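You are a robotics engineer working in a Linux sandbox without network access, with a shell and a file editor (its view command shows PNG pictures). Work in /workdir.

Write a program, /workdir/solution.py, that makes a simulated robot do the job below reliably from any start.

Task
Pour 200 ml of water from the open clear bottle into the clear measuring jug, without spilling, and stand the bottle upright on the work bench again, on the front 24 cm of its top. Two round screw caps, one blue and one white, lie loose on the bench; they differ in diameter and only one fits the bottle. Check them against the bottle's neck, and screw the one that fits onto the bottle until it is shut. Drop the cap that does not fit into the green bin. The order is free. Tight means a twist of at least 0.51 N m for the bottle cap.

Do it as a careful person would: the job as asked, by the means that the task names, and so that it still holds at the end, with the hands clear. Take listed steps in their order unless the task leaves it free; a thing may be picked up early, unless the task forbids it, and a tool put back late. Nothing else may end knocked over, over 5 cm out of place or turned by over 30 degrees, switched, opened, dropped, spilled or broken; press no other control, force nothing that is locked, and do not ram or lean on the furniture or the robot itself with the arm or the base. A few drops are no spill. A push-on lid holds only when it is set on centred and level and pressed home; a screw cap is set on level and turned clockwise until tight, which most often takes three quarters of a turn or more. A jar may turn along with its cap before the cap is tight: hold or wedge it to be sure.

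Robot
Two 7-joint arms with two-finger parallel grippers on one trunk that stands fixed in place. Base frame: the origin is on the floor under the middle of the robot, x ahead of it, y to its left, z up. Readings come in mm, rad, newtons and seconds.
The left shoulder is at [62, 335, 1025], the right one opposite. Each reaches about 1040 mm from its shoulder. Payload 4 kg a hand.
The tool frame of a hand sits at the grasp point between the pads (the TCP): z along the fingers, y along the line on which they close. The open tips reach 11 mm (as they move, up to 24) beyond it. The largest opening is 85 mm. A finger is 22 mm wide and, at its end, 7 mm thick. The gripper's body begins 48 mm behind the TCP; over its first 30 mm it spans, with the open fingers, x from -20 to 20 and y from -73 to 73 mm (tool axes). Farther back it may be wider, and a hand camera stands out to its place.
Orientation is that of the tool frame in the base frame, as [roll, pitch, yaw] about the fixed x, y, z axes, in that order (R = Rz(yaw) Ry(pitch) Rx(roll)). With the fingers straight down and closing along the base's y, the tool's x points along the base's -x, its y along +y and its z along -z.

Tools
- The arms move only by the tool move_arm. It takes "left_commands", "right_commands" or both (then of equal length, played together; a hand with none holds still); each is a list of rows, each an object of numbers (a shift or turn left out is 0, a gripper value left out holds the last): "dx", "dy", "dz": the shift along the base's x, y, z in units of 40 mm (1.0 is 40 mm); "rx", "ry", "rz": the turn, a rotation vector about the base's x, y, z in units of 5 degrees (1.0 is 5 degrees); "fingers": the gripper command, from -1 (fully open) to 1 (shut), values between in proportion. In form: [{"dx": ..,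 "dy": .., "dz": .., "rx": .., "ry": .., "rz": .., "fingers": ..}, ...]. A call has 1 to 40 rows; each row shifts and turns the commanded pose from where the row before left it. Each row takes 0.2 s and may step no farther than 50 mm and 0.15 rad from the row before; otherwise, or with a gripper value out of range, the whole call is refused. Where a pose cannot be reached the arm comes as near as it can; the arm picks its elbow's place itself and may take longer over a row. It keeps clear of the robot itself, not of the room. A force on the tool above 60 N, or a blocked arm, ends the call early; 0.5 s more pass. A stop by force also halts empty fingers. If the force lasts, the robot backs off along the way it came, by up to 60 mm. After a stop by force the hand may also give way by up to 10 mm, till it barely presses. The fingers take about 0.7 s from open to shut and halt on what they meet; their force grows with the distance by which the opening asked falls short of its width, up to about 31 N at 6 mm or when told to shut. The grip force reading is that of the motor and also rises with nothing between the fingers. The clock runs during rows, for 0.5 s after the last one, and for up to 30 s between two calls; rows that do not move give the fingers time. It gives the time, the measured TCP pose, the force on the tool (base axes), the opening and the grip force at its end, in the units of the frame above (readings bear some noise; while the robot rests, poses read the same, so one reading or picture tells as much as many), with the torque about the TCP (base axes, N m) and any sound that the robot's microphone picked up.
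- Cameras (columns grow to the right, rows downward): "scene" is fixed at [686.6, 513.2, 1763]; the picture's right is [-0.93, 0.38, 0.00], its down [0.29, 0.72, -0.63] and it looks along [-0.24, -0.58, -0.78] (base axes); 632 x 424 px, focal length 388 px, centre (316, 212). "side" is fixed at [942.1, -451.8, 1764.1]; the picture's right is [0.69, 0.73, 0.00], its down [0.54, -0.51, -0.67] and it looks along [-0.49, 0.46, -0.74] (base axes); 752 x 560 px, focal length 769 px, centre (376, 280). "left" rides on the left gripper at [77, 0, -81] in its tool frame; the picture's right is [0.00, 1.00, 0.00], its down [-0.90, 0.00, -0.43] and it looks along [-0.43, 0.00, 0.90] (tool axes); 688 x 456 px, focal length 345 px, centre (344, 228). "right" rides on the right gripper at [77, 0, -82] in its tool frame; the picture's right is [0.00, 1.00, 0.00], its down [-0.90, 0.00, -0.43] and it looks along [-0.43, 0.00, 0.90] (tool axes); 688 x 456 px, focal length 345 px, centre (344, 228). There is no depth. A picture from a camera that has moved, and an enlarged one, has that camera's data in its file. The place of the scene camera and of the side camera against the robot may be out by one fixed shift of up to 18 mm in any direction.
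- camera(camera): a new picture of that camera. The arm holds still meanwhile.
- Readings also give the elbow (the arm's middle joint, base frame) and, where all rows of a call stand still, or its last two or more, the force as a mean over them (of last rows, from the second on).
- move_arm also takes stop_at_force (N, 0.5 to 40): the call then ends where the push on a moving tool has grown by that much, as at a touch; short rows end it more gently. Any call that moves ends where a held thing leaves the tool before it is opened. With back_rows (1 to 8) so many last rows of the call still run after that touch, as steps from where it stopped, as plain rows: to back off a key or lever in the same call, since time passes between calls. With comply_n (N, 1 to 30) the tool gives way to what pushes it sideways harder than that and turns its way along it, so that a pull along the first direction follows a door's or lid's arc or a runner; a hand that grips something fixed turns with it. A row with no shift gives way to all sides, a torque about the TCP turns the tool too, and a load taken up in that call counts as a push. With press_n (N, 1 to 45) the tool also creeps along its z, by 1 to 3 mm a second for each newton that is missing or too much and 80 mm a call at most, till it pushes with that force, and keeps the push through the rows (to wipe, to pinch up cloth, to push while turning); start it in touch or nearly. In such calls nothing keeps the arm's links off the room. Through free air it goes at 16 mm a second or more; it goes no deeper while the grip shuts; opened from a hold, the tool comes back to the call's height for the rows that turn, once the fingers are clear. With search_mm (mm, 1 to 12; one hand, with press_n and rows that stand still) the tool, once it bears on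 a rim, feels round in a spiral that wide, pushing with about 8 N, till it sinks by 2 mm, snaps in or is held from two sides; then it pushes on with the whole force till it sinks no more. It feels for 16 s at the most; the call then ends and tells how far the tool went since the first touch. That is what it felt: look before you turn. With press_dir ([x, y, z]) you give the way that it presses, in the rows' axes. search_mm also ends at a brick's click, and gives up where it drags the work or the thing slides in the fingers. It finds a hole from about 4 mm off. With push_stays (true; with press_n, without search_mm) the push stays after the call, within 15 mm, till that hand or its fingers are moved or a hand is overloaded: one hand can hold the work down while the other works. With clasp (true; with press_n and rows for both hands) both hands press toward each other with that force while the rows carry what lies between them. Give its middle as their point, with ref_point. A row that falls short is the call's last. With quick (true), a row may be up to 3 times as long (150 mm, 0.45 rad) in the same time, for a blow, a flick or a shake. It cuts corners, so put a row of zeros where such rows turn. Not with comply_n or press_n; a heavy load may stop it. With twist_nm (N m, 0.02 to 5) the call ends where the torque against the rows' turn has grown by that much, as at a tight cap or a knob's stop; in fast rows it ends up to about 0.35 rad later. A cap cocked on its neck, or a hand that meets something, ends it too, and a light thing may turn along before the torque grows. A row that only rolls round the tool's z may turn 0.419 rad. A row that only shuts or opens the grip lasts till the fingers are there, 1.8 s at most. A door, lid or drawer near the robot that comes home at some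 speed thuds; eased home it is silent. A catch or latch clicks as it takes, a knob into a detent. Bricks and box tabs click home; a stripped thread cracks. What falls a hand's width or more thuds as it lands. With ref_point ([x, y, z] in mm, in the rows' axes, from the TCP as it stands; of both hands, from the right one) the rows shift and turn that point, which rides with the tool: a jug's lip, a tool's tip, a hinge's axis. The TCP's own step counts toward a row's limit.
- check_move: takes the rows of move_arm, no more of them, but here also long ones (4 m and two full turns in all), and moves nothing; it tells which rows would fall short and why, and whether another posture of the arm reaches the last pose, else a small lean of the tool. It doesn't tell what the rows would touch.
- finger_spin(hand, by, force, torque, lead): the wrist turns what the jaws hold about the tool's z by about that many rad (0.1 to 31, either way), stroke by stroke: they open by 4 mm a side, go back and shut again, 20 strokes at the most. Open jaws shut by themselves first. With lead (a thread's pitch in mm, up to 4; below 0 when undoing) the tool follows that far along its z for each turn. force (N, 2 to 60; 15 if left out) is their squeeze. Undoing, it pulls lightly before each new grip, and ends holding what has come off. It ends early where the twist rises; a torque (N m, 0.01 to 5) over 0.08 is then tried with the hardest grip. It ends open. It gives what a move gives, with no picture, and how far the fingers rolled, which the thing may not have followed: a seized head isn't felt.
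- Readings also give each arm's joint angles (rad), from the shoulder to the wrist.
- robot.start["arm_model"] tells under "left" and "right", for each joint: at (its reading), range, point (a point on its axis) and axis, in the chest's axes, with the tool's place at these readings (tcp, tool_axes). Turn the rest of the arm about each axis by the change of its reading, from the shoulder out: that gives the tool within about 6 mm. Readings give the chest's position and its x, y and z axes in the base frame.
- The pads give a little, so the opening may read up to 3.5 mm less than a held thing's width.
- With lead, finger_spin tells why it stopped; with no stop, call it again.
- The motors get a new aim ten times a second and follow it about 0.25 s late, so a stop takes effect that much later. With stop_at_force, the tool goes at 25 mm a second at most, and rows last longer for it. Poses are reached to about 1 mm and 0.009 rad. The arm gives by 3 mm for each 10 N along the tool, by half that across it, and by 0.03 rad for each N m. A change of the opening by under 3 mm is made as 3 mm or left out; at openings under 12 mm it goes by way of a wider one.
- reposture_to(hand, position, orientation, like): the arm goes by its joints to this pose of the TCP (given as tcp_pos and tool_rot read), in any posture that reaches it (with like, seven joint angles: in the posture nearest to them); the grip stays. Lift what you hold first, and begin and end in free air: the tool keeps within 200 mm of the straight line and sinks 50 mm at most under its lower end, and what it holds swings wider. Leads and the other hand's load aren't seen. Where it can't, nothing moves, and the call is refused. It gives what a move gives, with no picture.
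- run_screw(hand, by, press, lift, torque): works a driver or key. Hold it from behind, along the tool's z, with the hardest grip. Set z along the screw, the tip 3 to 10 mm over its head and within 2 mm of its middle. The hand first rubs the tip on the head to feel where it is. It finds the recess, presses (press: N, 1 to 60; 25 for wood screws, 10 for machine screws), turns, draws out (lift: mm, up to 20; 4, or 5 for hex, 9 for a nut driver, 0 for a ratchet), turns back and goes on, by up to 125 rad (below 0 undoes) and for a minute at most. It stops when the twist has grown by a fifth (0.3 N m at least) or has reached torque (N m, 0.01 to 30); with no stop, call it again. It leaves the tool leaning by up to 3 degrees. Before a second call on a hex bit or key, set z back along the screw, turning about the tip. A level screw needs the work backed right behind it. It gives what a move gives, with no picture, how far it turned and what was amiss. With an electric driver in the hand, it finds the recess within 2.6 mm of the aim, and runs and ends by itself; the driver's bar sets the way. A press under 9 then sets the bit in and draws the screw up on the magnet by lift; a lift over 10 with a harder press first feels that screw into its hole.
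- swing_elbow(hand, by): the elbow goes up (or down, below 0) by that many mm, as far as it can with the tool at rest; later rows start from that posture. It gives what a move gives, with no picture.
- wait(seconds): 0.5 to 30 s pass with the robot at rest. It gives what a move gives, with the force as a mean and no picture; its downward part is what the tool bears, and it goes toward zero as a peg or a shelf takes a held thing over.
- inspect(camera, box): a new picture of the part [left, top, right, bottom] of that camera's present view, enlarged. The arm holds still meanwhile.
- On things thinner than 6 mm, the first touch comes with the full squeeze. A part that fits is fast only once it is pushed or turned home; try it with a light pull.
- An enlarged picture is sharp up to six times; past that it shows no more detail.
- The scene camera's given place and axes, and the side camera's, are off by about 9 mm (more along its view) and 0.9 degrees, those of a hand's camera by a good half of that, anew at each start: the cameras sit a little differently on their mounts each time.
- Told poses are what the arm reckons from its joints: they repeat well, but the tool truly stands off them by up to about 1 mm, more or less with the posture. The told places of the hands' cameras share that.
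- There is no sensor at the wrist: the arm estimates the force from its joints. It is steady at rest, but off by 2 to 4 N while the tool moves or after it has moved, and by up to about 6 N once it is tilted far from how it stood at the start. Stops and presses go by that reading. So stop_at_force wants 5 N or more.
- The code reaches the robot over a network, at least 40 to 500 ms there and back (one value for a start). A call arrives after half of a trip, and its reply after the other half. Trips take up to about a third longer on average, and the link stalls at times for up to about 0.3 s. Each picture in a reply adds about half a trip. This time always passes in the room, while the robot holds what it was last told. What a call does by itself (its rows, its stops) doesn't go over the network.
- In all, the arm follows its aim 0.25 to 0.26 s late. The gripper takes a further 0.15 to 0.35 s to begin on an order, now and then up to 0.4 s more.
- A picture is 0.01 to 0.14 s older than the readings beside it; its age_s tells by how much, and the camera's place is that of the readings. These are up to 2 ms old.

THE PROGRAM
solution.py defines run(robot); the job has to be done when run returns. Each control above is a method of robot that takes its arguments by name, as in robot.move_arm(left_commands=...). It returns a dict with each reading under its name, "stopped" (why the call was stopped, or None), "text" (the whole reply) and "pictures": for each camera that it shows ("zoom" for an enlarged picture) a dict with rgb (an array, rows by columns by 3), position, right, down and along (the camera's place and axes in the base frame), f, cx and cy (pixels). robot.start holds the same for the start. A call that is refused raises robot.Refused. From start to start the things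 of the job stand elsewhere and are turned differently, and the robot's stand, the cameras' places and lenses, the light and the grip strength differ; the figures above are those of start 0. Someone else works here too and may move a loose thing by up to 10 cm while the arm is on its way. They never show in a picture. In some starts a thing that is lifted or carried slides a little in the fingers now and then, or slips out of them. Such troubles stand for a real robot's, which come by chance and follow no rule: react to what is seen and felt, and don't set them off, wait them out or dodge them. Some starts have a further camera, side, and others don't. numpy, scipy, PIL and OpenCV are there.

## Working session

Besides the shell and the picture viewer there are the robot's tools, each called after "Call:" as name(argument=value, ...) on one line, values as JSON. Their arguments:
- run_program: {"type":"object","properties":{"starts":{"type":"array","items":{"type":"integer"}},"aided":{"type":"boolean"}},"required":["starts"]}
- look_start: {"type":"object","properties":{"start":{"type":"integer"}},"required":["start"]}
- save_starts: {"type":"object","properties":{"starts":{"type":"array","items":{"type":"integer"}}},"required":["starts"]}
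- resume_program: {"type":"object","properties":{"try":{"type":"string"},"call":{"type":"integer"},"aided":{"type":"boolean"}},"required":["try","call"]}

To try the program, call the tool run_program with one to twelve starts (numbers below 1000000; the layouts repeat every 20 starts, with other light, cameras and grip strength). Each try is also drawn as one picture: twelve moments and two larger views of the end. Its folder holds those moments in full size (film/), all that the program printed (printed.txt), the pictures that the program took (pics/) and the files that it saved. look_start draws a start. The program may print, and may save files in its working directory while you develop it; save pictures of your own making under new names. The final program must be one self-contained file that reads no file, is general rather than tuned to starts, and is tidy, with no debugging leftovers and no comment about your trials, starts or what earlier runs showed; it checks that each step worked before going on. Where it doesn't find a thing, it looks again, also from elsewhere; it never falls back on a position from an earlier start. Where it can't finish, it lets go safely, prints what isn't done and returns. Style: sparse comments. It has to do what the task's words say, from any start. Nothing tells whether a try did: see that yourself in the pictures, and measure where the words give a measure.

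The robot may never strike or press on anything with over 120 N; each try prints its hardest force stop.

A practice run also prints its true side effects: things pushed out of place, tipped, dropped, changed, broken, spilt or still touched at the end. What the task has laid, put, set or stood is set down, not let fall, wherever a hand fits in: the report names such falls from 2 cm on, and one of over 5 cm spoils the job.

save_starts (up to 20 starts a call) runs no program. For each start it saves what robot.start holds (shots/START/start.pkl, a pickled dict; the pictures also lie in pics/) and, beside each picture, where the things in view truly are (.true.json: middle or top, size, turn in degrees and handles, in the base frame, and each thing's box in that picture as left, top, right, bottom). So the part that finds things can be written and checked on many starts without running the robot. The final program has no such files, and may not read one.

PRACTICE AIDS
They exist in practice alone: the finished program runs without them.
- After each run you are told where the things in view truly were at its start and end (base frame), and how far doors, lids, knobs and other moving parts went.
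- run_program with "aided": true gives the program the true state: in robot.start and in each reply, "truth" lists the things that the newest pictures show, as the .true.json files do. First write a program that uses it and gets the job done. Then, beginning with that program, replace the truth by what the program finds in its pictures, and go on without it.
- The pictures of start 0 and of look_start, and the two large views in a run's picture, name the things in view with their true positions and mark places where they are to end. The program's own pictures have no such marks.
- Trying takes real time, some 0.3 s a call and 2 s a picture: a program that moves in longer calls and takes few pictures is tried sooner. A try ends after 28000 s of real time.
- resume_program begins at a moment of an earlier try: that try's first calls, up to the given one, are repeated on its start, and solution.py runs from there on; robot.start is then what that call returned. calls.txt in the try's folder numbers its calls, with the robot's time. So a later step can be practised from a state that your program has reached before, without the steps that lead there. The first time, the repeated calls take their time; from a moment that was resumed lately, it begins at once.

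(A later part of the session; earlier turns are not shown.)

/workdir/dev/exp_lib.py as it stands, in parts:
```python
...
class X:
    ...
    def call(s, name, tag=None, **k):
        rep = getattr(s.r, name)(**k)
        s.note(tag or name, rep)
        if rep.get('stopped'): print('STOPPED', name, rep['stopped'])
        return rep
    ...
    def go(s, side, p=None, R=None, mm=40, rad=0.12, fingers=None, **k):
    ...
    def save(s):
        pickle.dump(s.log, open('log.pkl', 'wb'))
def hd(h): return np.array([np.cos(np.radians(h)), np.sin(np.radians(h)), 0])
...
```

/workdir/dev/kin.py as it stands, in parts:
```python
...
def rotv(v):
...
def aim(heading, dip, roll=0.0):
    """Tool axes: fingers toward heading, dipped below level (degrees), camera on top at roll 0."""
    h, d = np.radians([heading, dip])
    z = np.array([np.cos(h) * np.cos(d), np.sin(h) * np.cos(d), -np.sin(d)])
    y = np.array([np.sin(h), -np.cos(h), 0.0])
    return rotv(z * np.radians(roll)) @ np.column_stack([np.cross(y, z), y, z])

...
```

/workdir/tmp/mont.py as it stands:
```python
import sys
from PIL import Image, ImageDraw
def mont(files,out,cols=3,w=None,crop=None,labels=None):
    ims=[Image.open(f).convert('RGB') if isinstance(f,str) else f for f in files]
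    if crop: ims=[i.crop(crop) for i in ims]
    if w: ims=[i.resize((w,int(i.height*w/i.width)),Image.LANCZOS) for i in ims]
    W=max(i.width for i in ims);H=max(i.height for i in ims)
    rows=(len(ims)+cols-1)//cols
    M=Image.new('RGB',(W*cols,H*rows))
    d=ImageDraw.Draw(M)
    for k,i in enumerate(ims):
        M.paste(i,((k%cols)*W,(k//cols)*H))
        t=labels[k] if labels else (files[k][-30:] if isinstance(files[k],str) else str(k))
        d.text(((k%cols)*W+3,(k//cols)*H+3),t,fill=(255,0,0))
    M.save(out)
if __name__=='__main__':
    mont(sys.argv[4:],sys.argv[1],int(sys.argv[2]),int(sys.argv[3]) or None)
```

View /workdir/runs/002_start0/film.png

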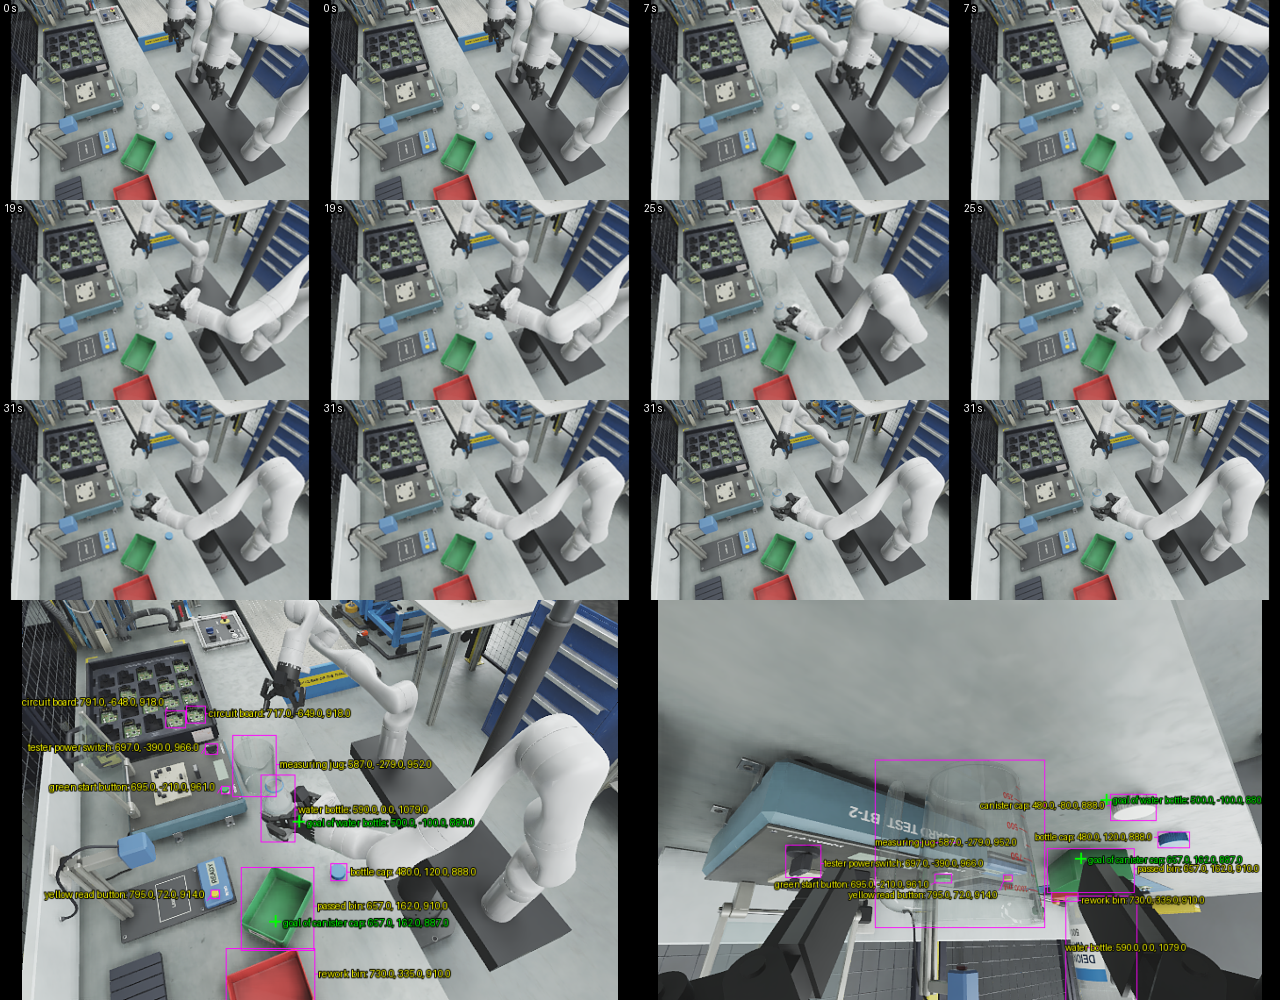

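```bash
cd /workdir; python3 tmp/mont.py tmp/m1.png 3 0 runs/002_start0/pics/{002_right,003_zoom,006_right,007_zoom,011_left,013_left}.png
```

```text
(no output)
```

View /workdir/tmp/m1.png

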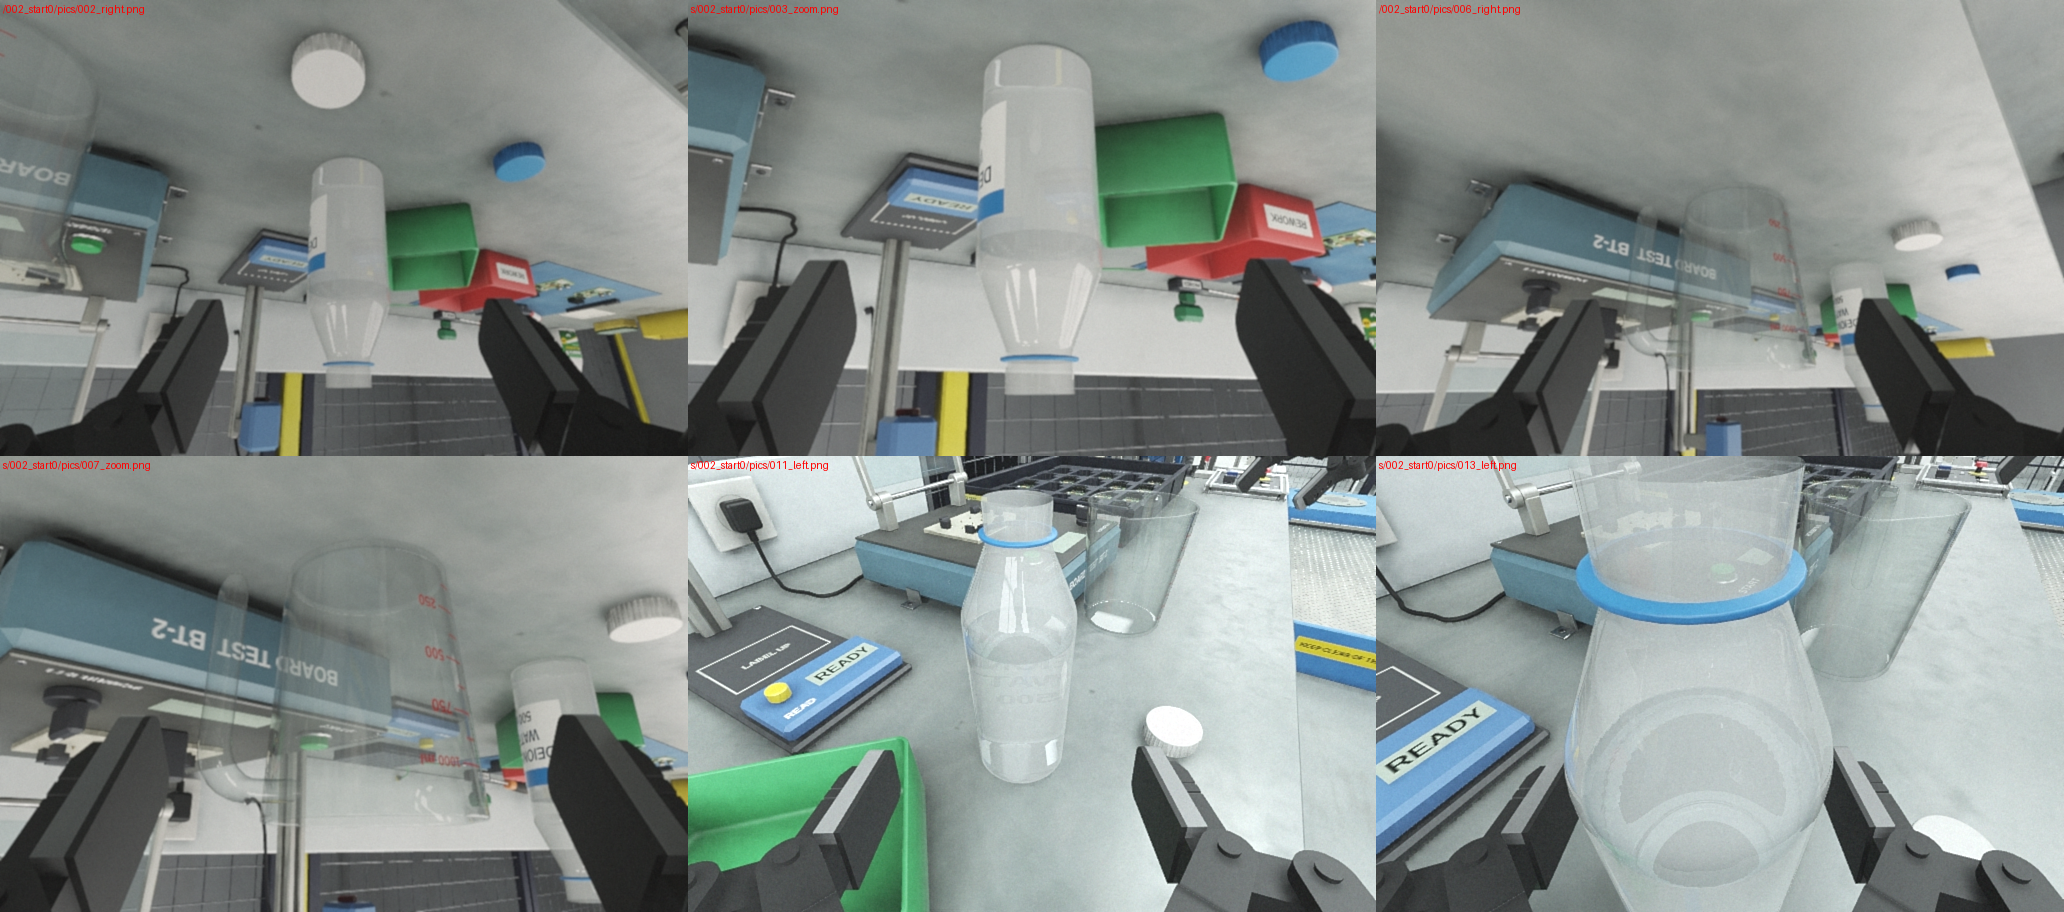

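```bash
cd /workdir; cat > dev/e2.py <<'E'
def run(robot):
    x = X(robot)
    try:
        x.call('wait', seconds=0.5)
        j = np.array([587, -279.])
        R0 = aim(-60, 15); pw = np.array([589, -1, 1085.])
        def w(tag, s=3):
            r = x.call('wait', seconds=s); print(tag, r['time_s'], r['left_mean force'], r['left_ft_torque'], 'R', r['right_mean force'], r['left_tcp_pos'])
        for i in range(4): w('still')
        def weigh(tag):
            x.go('left', pw - [0, 0, 30], R0); x.go('left', pw, R0, mm=10); w(tag + ' up')
            x.go('left', pw + [0, 0, 30], R0); x.go('left', pw, R0, mm=10); w(tag + ' down')
        for i in range(3): weigh('w')
        H = -45; R1 = aim(H, 15); a = hd(H); u = hd(H - 90); Z = np.array([0, 0, 1.])
        lip0 = 93 * Z + 18 * u
        def pose(t):
            T = rotv(a * np.radians(t))
            h = np.interp(t, [0, 30, 45, 60, 70, 80, 90], [150, 110, 80, 55, 42, 32, 25])
            back = np.interp(t, [0, 45], [80, 20])
            return np.r_[j, 1025 + h] - back * u - T @ lip0, T @ R1
        x.go('left', *pose(0), mm=25)
        for t in (15, 30, 45, 50): x.go('left', *pose(t), mm=20, rad=0.06)
        for t in range(54, 84, 3):
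            x.go('left', *pose(t), rad=0.01)
            x.call('camera', camera='right')
            w(f'tilt {t}', 2); w(f'tilt {t}', 2)
        x.call('camera', camera='left'); x.call('camera', camera='side')
        for t in (60, 45, 30, 15, 0): x.go('left', *pose(t), mm=20, rad=0.06)
        x.call('inspect', camera='right', box=[280, 160, 460, 280])
        x.go('left', pw + [0, 0, 30], R0, mm=25)
        for i in range(3): weigh('after')
        x.call('camera', camera='left')
    finally:
        x.save()
E
cat dev/kin.py dev/exp_lib.py dev/e2.py > solution.py
```

```text
(no output)
```

Call:
resume_program(try="002_start0", call=15)

```text
start 0: the program ran to its end; ended at 214 s after 96 calls; force stops 0; side effects: jug tipped; spilled 115 ml or g; jug was pushed out of place; water bottle is still touched; something was spilt; picture: runs/003_start0/film.png
truly, at the start (base frame, mm): water bottle middle [589.0, -1.0, 979.0], turned 41.0 degrees; measuring jug middle [587.0, -279.0, 952.0], turned -86.0 degrees; bench front edge top [500.0, -100.0, 880.0], turned 180.0 degrees; canister cap middle [480.0, -80.0, 888.0], turned 180.0 degrees; passed bin middle [657.0, 162.0, 910.0], turned 44.0 degrees; bottle cap middle [480.0, 120.0, 888.0], turned 180.0 degrees
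truly, at the end (base frame, mm): water bottle middle [589.0, 2.0, 1078.0], turned 42.0 degrees; measuring jug middle [593.0, -346.0, 940.0], turned -5.0 degrees; bench front edge top [500.0, -100.0, 880.0], turned 180.0 degrees; canister cap middle [480.0, -80.0, 888.0], turned 180.0 degrees; passed bin middle [657.0, 162.0, 910.0], turned 44.0 degrees; tester power switch middle [697.0, -390.0, 966.0], turned to 0.0 degrees (shut 0.0, open 90.0); bottle cap middle [480.0, 120.0, 888.0], turned 180.0 degrees; green start button middle [695.0, -210.0, 961.0], slid to -0.0 (shut 0.0, open 4.0); yellow read button middle [795.0, 72.0, 914.0], slid to -0.0 (shut 0.0, open 4.0); circuit board middle [717.0, -649.0, 918.0], turned 179.0 degrees; rework bin middle [730.0, 335.0, 910.0], turned 180.0 degrees; circuit board middle [791.0, -648.0, 918.0], turned -179.0 degrees
truly, parts that move: green start button slides from 0 (shut) to 4 (open) mm: -0 at the start, -0 to 4 on the way, -0 at the end; tester power switch turns from 0 (shut) to 90 (open) degrees: 0 at the start, 0 to 0 on the way, 0 at the end; yellow read button slides from 0 (shut) to 4 (open) mm: -0 at the start, -0 to -0 on the way, -0 at the end; tester lid turns from 0 (shut) to 100 (open) degrees: 100 at the start, 100 to 100 on the way, 100 at the end; test probes slides from 0 (shut) to 3 (open) mm: -0 at the start, -0 to -0 on the way, -0 at the end
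6, -204.4, 1022.0]
tilt 54 98.2 [0.18, 5.53, 8.22] [1.18, -0.21, -0.34] R [0.44, 0.39, 1.02] [665.6, -204.4, 1021.9]
tilt 57 102.7 [1.43, 1.41, -3.63] [0.41, -0.19, -0.53] R [0.42, 0.49, 1.09] [661.0, -207.0, 1043.5]
tilt 57 105.3 [1.45, 1.41, -3.62] [0.41, -0.2, -0.52] R [0.41, 0.46, 1.12] [661.0, -207.0, 1043.4]
tilt 60 111.1 [0.77, 1.34, -3.21] [0.49, -0.08, -0.4] R [0.38, 0.4, 1.07] [664.4, -201.4, 1048.2]
tilt 60 113.7 [0.78, 1.32, -3.23] [0.5, -0.07, -0.42] R [0.4, 0.36, 1.12] [664.4, -201.4, 1048.2]
tilt 63 118.4 [1.39, 0.43, -2.69] [0.5, 0.08, -0.48] R [0.38, 0.36, 1.07] [666.5, -200.3, 1050.3]
tilt 63 121.0 [1.37, 0.42, -2.7] [0.5, 0.07, -0.48] R [0.37, 0.35, 1.05] [666.5, -200.3, 1050.3]
tilt 66 125.7 [1.03, 0.82, -3.43] [0.29, -0.15, -0.5] R [0.32, 0.28, 1.07] [665.9, -199.6, 1050.5]
tilt 66 128.3 [1.04, 0.79, -3.42] [0.29, -0.16, -0.48] R [0.3, 0.29, 1.06] [665.8, -199.6, 1050.5]
tilt 69 133.0 [1.29, 1.66, -3.1] [0.47, -0.01, -0.67] R [0.21, 0.25, 1.0] [666.8, -199.3, 1051.7]
tilt 69 135.6 [1.28, 1.65, -3.05] [0.48, -0.01, -0.66] R [0.2, 0.25, 1.02] [666.8, -199.2, 1051.7]
tilt 72 140.3 [0.67, 0.46, -3.77] [0.43, -0.16, -0.46] R [0.27, 0.19, 1.02] [667.7, -199.2, 1053.7]
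tilt 72 143.0 [0.67, 0.48, -3.78] [0.44, -0.17, -0.46] R [0.29, 0.18, 1.03] [667.7, -199.2, 1053.7]
tilt 75 147.6 [0.97, 2.39, -3.31] [0.41, -0.09, -0.84] R [0.28, 0.08, 0.95] [667.8, -197.8, 1055.6]
tilt 75 150.3 [0.95, 2.41, -3.3] [0.41, -0.08, -0.85] R [0.31, 0.06, 0.95] [667.8, -197.8, 1055.6]
tilt 78 154.7 [0.29, 1.66, -3.29] [0.52, -0.11, -0.6] R [0.37, 0.05, 0.96] [668.2, -197.8, 1057.2]
tilt 78 157.4 [0.27, 1.68, -3.16] [0.52, -0.1, -0.6] R [0.36, 0.03, 1.01] [668.2, -197.8, 1057.3]
tilt 81 162.1 [1.25, 1.32, -2.27] [0.47, -0.03, -0.68] R [0.32, 0.01, 0.97] [668.7, -198.0, 1059.6]
tilt 81 164.7 [1.28, 1.34, -2.08] [0.47, -0.04, -0.69] R [0.29, -0.06, 1.0] [668.7, -198.0, 1059.6]
after up 184.1 [0.27, 1.72, -3.15] [0.31, -0.41, -0.66] R [0.18, 1.81, -0.53] [589.6, -0.8, 1084.7]
after down 190.1 [-0.1, 1.38, -2.59] [0.52, -0.15, -0.51] R [0.54, 1.98, 0.39] [589.2, -1.2, 1085.3]
after up 196.1 [1.36, 1.39, -2.83] [0.43, -0.37, -0.7] R [0.86, 2.42, -0.51] [589.5, -0.9, 1085.0]
after down 202.0 [0.0, 1.44, -1.63] [0.78, -0.23, -0.58] R [1.61, 1.36, -1.27] [589.1, -1.5, 1084.7]
after up 207.9 [0.11, 1.94, -3.75] [0.24, -0.19, -0.63] R [1.72, 1.53, -1.37] [589.3, -1.4, 1085.1]
after down 213.8 [0.6, 1.81, -1.71] [0.56, -0.32, -0.61] R [1.87, 0.91, -1.26] [589.4, -0.9, 1084.3]
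```

```bash
cd /workdir; head -16 runs/003_start0/printed.txt; python3 tmp/mont.py tmp/m1.png 3 0 $(ls runs/003_start0/pics/*_right.png | sed -n '2p;3p;11p') $(ls runs/003_start0/pics/*_{left,side}.png | grep -v 000_)
```

```text
still 35.3 [0.57, 0.75, -4.53] [0.28, -0.27, -0.62] R [0.61, -0.51, 0.81] [589.3, -0.4, 1084.9]
still 38.9 [0.56, 0.75, -4.5] [0.28, -0.27, -0.63] R [0.55, -0.51, 0.82] [589.3, -0.4, 1085.0]
still 42.6 [0.57, 0.75, -4.5] [0.28, -0.27, -0.64] R [0.47, -0.51, 0.86] [589.3, -0.4, 1084.9]
still 46.2 [0.57, 0.77, -4.53] [0.28, -0.28, -0.64] R [0.42, -0.51, 0.86] [589.3, -0.4, 1084.9]
w up 51.9 [-0.71, 0.98, -3.92] [0.5, -0.4, -0.4] R [0.98, -0.42, 0.11] [588.6, -1.1, 1084.1]
w down 57.8 [1.3, 0.84, -3.46] [0.32, -0.01, -0.66] R [1.16, -0.38, -0.07] [589.1, -0.7, 1084.9]
w up 63.7 [0.73, 1.14, -3.19] [0.44, -0.14, -0.6] R [2.1, -0.19, 0.21] [589.2, -1.6, 1084.5]
w down 69.6 [0.67, 0.84, -2.51] [0.53, -0.06, -0.65] R [2.71, 0.14, -0.12] [589.0, -1.5, 1084.9]
w up 75.3 [0.72, 1.04, -3.16] [0.58, -0.26, -0.7] R [1.56, 0.74, 0.05] [589.0, -1.1, 1084.8]
w down 81.0 [0.52, 1.36, -3.6] [0.42, -0.17, -0.6] R [0.99, 0.7, 0.1] [590.0, -1.0, 1085.8]
tilt 54 95.5 [0.12, 5.5, 8.24] [1.18, -0.2, -0.33] R [0.48, 0.37, 1.02] [665.6, -204.4, 1022.0]
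tilt 54 98.2 [0.18, 5.53, 8.22] [1.18, -0.21, -0.34] R [0.44, 0.39, 1.02] [665.6, -204.4, 1021.9]
tilt 57 102.7 [1.43, 1.41, -3.63] [0.41, -0.19, -0.53] R [0.42, 0.49, 1.09] [661.0, -207.0, 1043.5]
tilt 57 105.3 [1.45, 1.41, -3.62] [0.41, -0.2, -0.52] R [0.41, 0.46, 1.12] [661.0, -207.0, 1043.4]
tilt 60 111.1 [0.77, 1.34, -3.21] [0.49, -0.08, -0.4] R [0.38, 0.4, 1.07] [664.4, -201.4, 1048.2]
tilt 60 113.7 [0.78, 1.32, -3.23] [0.5, -0.07, -0.42] R [0.4, 0.36, 1.12] [664.4, -201.4, 1048.2]
```

View /workdir/tmp/m1.png

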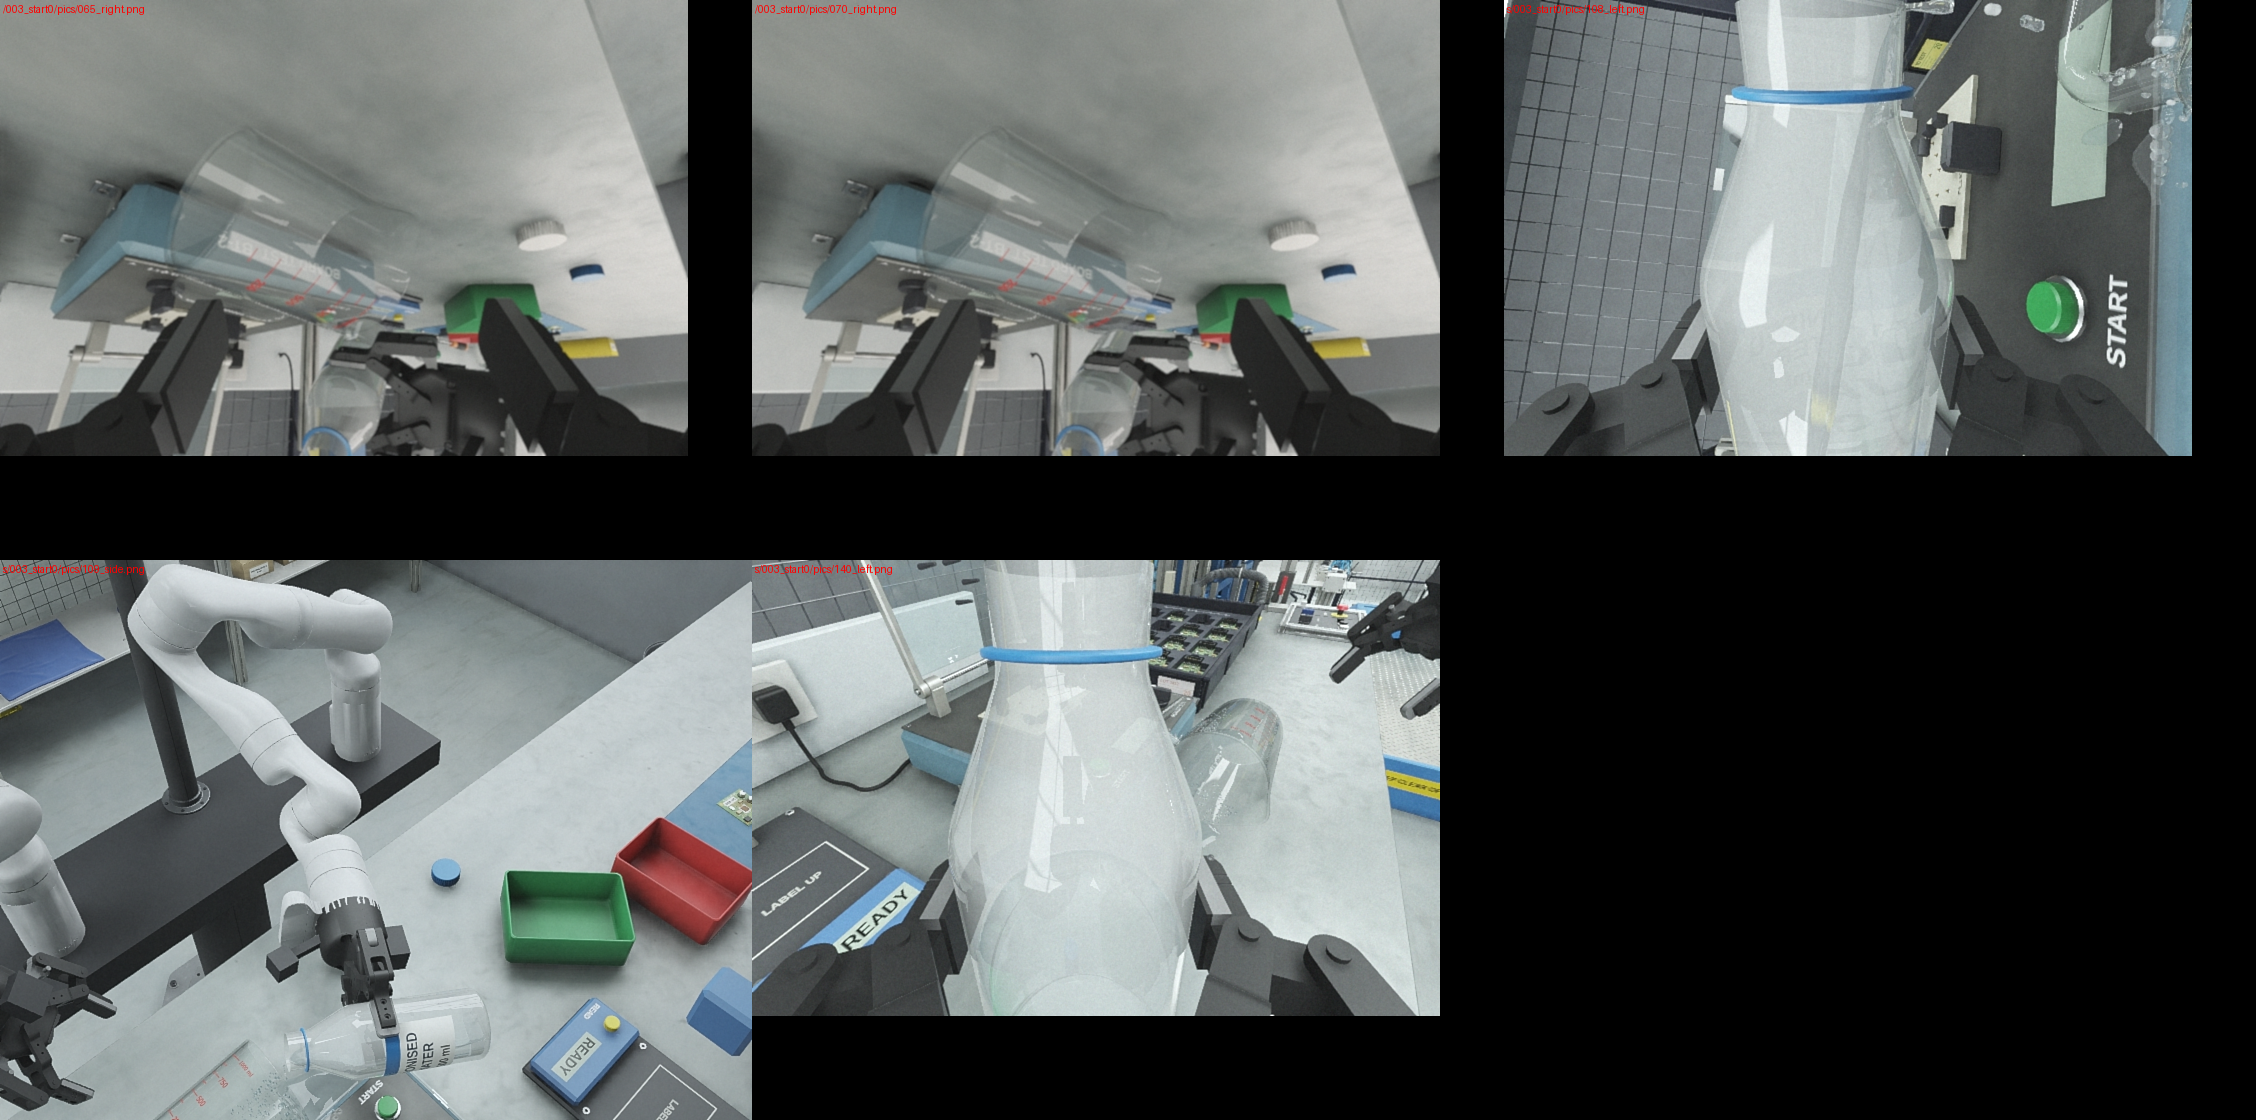

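```bash
cd /workdir; python3 -c "
import pickle
L=pickle.load(open('runs/003_start0/log.pkl','rb'))
for i,(n,r) in enumerate(L):
    if 22<=i<=36 or 68<=i<=75:
        print(i,n,r.get('time_s'),r.get('left_tcp_pos'),r.get('left_tool_rot'),r.get('left_ft_force'),r.get('left_joint angles'),r.get('left_grip_width'),[l for l in r['text'].split('\n') if not l.startswith(('left_','right','time','chest','left j'))])
"; ls -la --time-style=full-iso runs/003_start0/pics | awk '{print $7,$9}' | grep png | head -30; ls runs/003_start0/film
```

```text
22 move_arm 77.3 [589.8, -0.8, 1085.8] [3.138, -1.309, -1.044] [0.6, 1.3, -3.8] [0.134, 0.45, -0.066, 1.981, 1.178, -0.894, -0.66] 70.0 []
23 wait 81.0 [590.0, -1.0, 1085.8] [-3.141, -1.309, -1.047] [0.5, 1.4, -3.6] [0.134, 0.45, -0.066, 1.981, 1.176, -0.894, -0.658] 70.0 []
24 move_arm 84.1 [655.7, -209.2, 1084.1] [-3.135, -1.306, -0.794] [0.1, 0.7, -2.8] [0.754, 0.656, 0.082, 1.574, 0.274, -0.41, -0.272] 70.0 []
25 move_arm 85.8 [658.9, -208.1, 1070.6] [-2.341, -1.21, -1.552] [-0.5, 2.1, -1.5] [0.939, 0.695, 0.326, 1.602, 0.18, -0.468, -0.089] 70.0 []
26 move_arm 87.4 [658.5, -205.7, 1064.0] [-1.99, -0.99, -1.866] [-0.7, 1.0, 4.6] [1.1, 0.745, 0.531, 1.625, 0.079, -0.503, 0.122] 70.0 ['heard: click']
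27 move_arm 89.0 [656.2, -208.8, 1064.4] [-1.881, -0.773, -1.958] [-1.2, 4.4, 15.9] [1.208, 0.784, 0.67, 1.621, 0.042, -0.478, 0.276] 69.6 []
28 move_arm 90.3 [659.0, -202.7, 1069.5] [-1.804, -0.682, -2.019] [-4.9, 8.2, 33.3] [1.243, 0.81, 0.737, 1.642, 0.03, -0.532, 0.335] 69.6 []
29 move_arm 92.7 [665.7, -204.2, 1022.3] [-1.693, -0.546, -2.049] [0.1, 5.3, 8.5] [1.325, 1.007, 0.859, 1.656, -0.176, -0.667, 0.442] 69.6 []
30 camera None None None None None None ['taken']
31 wait 95.5 [665.6, -204.4, 1022.0] [-1.691, -0.541, -2.047] [0.1, 5.5, 8.2] [1.328, 1.009, 0.862, 1.655, -0.178, -0.665, 0.445] 69.6 []
32 wait 98.2 [665.6, -204.4, 1021.9] [-1.691, -0.541, -2.047] [0.2, 5.6, 8.2] [1.328, 1.009, 0.862, 1.655, -0.178, -0.665, 0.445] 69.6 []
33 move_arm 99.8 [660.8, -207.1, 1043.1] [-1.736, -0.579, -2.058] [1.3, 1.7, -3.5] [1.293, 0.916, 0.812, 1.656, -0.068, -0.621, 0.412] 69.6 []
34 camera None None None None None None ['taken']
35 wait 102.7 [661.0, -207.0, 1043.5] [-1.735, -0.581, -2.058] [1.5, 1.4, -3.7] [1.293, 0.916, 0.812, 1.656, -0.068, -0.621, 0.412] 69.6 []
36 wait 105.3 [661.0, -207.0, 1043.4] [-1.735, -0.581, -2.058] [1.5, 1.4, -3.7] [1.293, 0.916, 0.812, 1.656, -0.068, -0.621, 0.412] 69.6 []
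68 wait 164.7 [668.7, -198.0, 1059.6] [-1.614, -0.152, -2.093] [1.3, 1.4, -2.0] [1.414, 1.061, 1.063, 1.665, -0.12, -0.66, 0.637] 69.6 []
69 camera None None None None None None ['taken']
70 camera None None None None None None ['taken']
71 move_arm 167.3 [663.6, -201.4, 1049.2] [-1.719, -0.501, -2.052] [1.2, 1.6, -1.7] [1.325, 0.93, 0.869, 1.658, -0.075, -0.606, 0.454] 69.6 []
72 move_arm 169.1 [657.0, -209.6, 1052.5] [-1.816, -0.752, -2.0] [1.2, 1.6, -1.7] [1.239, 0.84, 0.712, 1.644, -0.024, -0.56, 0.305] 69.6 []
73 move_arm 170.7 [659.1, -206.1, 1062.6] [-1.997, -0.988, -1.863] [0.5, 2.4, -3.6] [1.089, 0.744, 0.517, 1.623, 0.08, -0.499, 0.129] 69.6 []
74 move_arm 172.3 [657.8, -207.3, 1070.4] [-2.342, -1.204, -1.553] [0.2, 1.3, -2.0] [0.929, 0.691, 0.307, 1.604, 0.175, -0.464, -0.068] 69.6 []
75 move_arm 174.0 [657.4, -209.9, 1082.5] [-3.136, -1.313, -0.787] [0.9, 2.5, -3.2] [0.764, 0.663, 0.096, 1.576, 0.262, -0.426, -0.272] 69.6 []
00:00:00.000000000 060_right.png
00:00:00.000000000 065_right.png
00:00:00.000000000 070_right.png
00:00:00.000000000 075_right.png
00:00:00.000000000 080_right.png
00:00:00.000000000 085_right.png
00:00:00.000000000 090_right.png
00:00:00.000000000 095_right.png
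00:00:00.000000000 100_right.png
00:00:00.000000000 105_right.png
00:00:00.000000000 108_left.png
00:00:00.000000000 109_side.png
00:00:00.000000000 116_zoom.png
00:00:00.000000000 140_left.png
00_0s.png
01_25s.png
02_39s.png
03_58s.png
04_75s.png
05_87s.png
06_105s.png
07_118s.png
08_140s.png
09_169s.png
10_190s.png
11_214s.png
```

View /workdir/runs/003_start0/film.png

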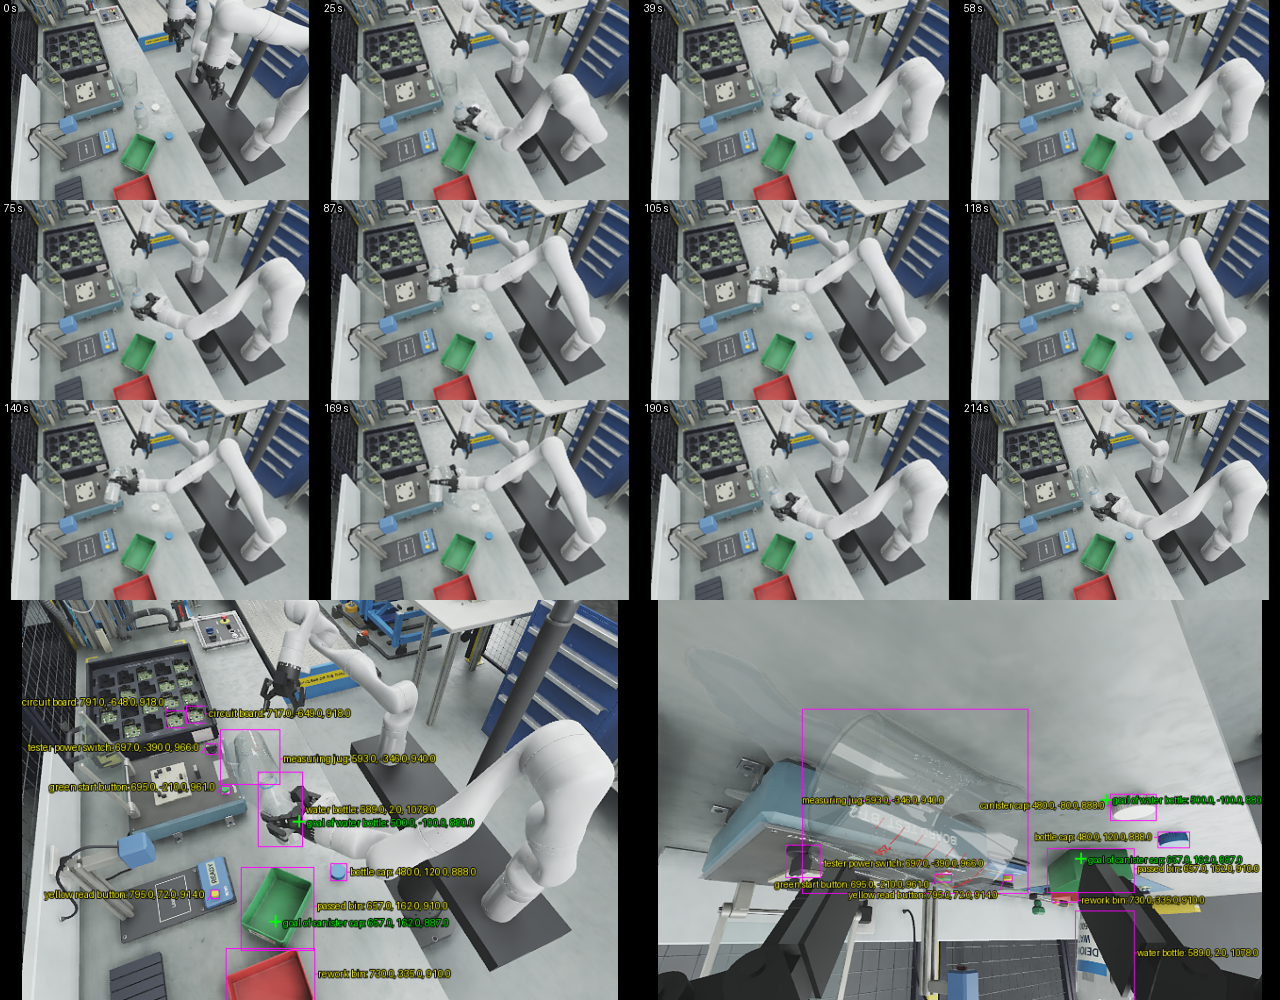

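```bash
cd /workdir; python3 -c "
import pickle
L=pickle.load(open('runs/003_start0/log.pkl','rb'))
for i,(n,r) in enumerate(L):
    if n=='wait' and i%4==3 and i<60: print(i,r['right_joint angles'],r['right_mean force'],r['right_tcp_pos'])
from PIL import Image, ImageOps
import sys; sys.path.insert(0,'tmp')
from mont import mont
a=Image.open('runs/002_start0/pics/003_zoom.png').convert('RGB').crop((260,30,440,410)).rotate(180).resize((450,950),Image.BICUBIC)
b=Image.open('runs/002_start0/pics/011_left.png').convert('RGB').crop((255,20,405,336)).resize((450,950),Image.BICUBIC)
import numpy as np
def st(i):
    g=np.asarray(i).astype(float); m=np.median(g[300:800,150:300]); return Image.fromarray(np.clip((g-m)*4+128,0,255).astype('uint8'))
mont([a,st(a),b,st(b)],'tmp/m1.png',4)
"
```

```text
3 [1.824, -1.503, 0.749, 1.99, 1.14, 1.566, 3.063] [0.55, -0.51, 0.82] [461.0, -406.0, 1027.0]
11 [1.824, -1.503, 0.749, 1.99, 1.14, 1.566, 3.063] [1.16, -0.38, -0.07] [461.0, -405.9, 1027.0]
23 [1.824, -1.503, 0.749, 1.99, 1.14, 1.566, 3.063] [0.99, 0.7, 0.1] [461.0, -406.0, 1027.0]
31 [1.824, -1.503, 0.749, 1.99, 1.14, 1.564, 3.063] [0.48, 0.37, 1.02] [460.7, -405.8, 1027.2]
35 [1.824, -1.503, 0.749, 1.99, 1.14, 1.564, 3.063] [0.42, 0.49, 1.09] [461.0, -405.9, 1027.0]
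39 [1.824, -1.503, 0.749, 1.99, 1.14, 1.564, 3.063] [0.38, 0.4, 1.07] [461.0, -406.0, 1027.0]
43 [1.824, -1.503, 0.749, 1.99, 1.14, 1.564, 3.063] [0.38, 0.36, 1.07] [461.0, -406.0, 1027.0]
47 [1.824, -1.503, 0.749, 1.99, 1.14, 1.564, 3.063] [0.32, 0.28, 1.07] [461.0, -406.0, 1027.0]
51 [1.824, -1.503, 0.749, 1.99, 1.14, 1.564, 3.063] [0.21, 0.25, 1.0] [461.0, -406.0, 1027.0]
55 [1.824, -1.503, 0.749, 1.99, 1.14, 1.564, 3.063] [0.27, 0.19, 1.02] [461.0, -406.0, 1027.0]
59 [1.824, -1.503, 0.749, 1.99, 1.14, 1.564, 3.063] [0.28, 0.08, 0.95] [461.0, -406.0, 1027.0]
```

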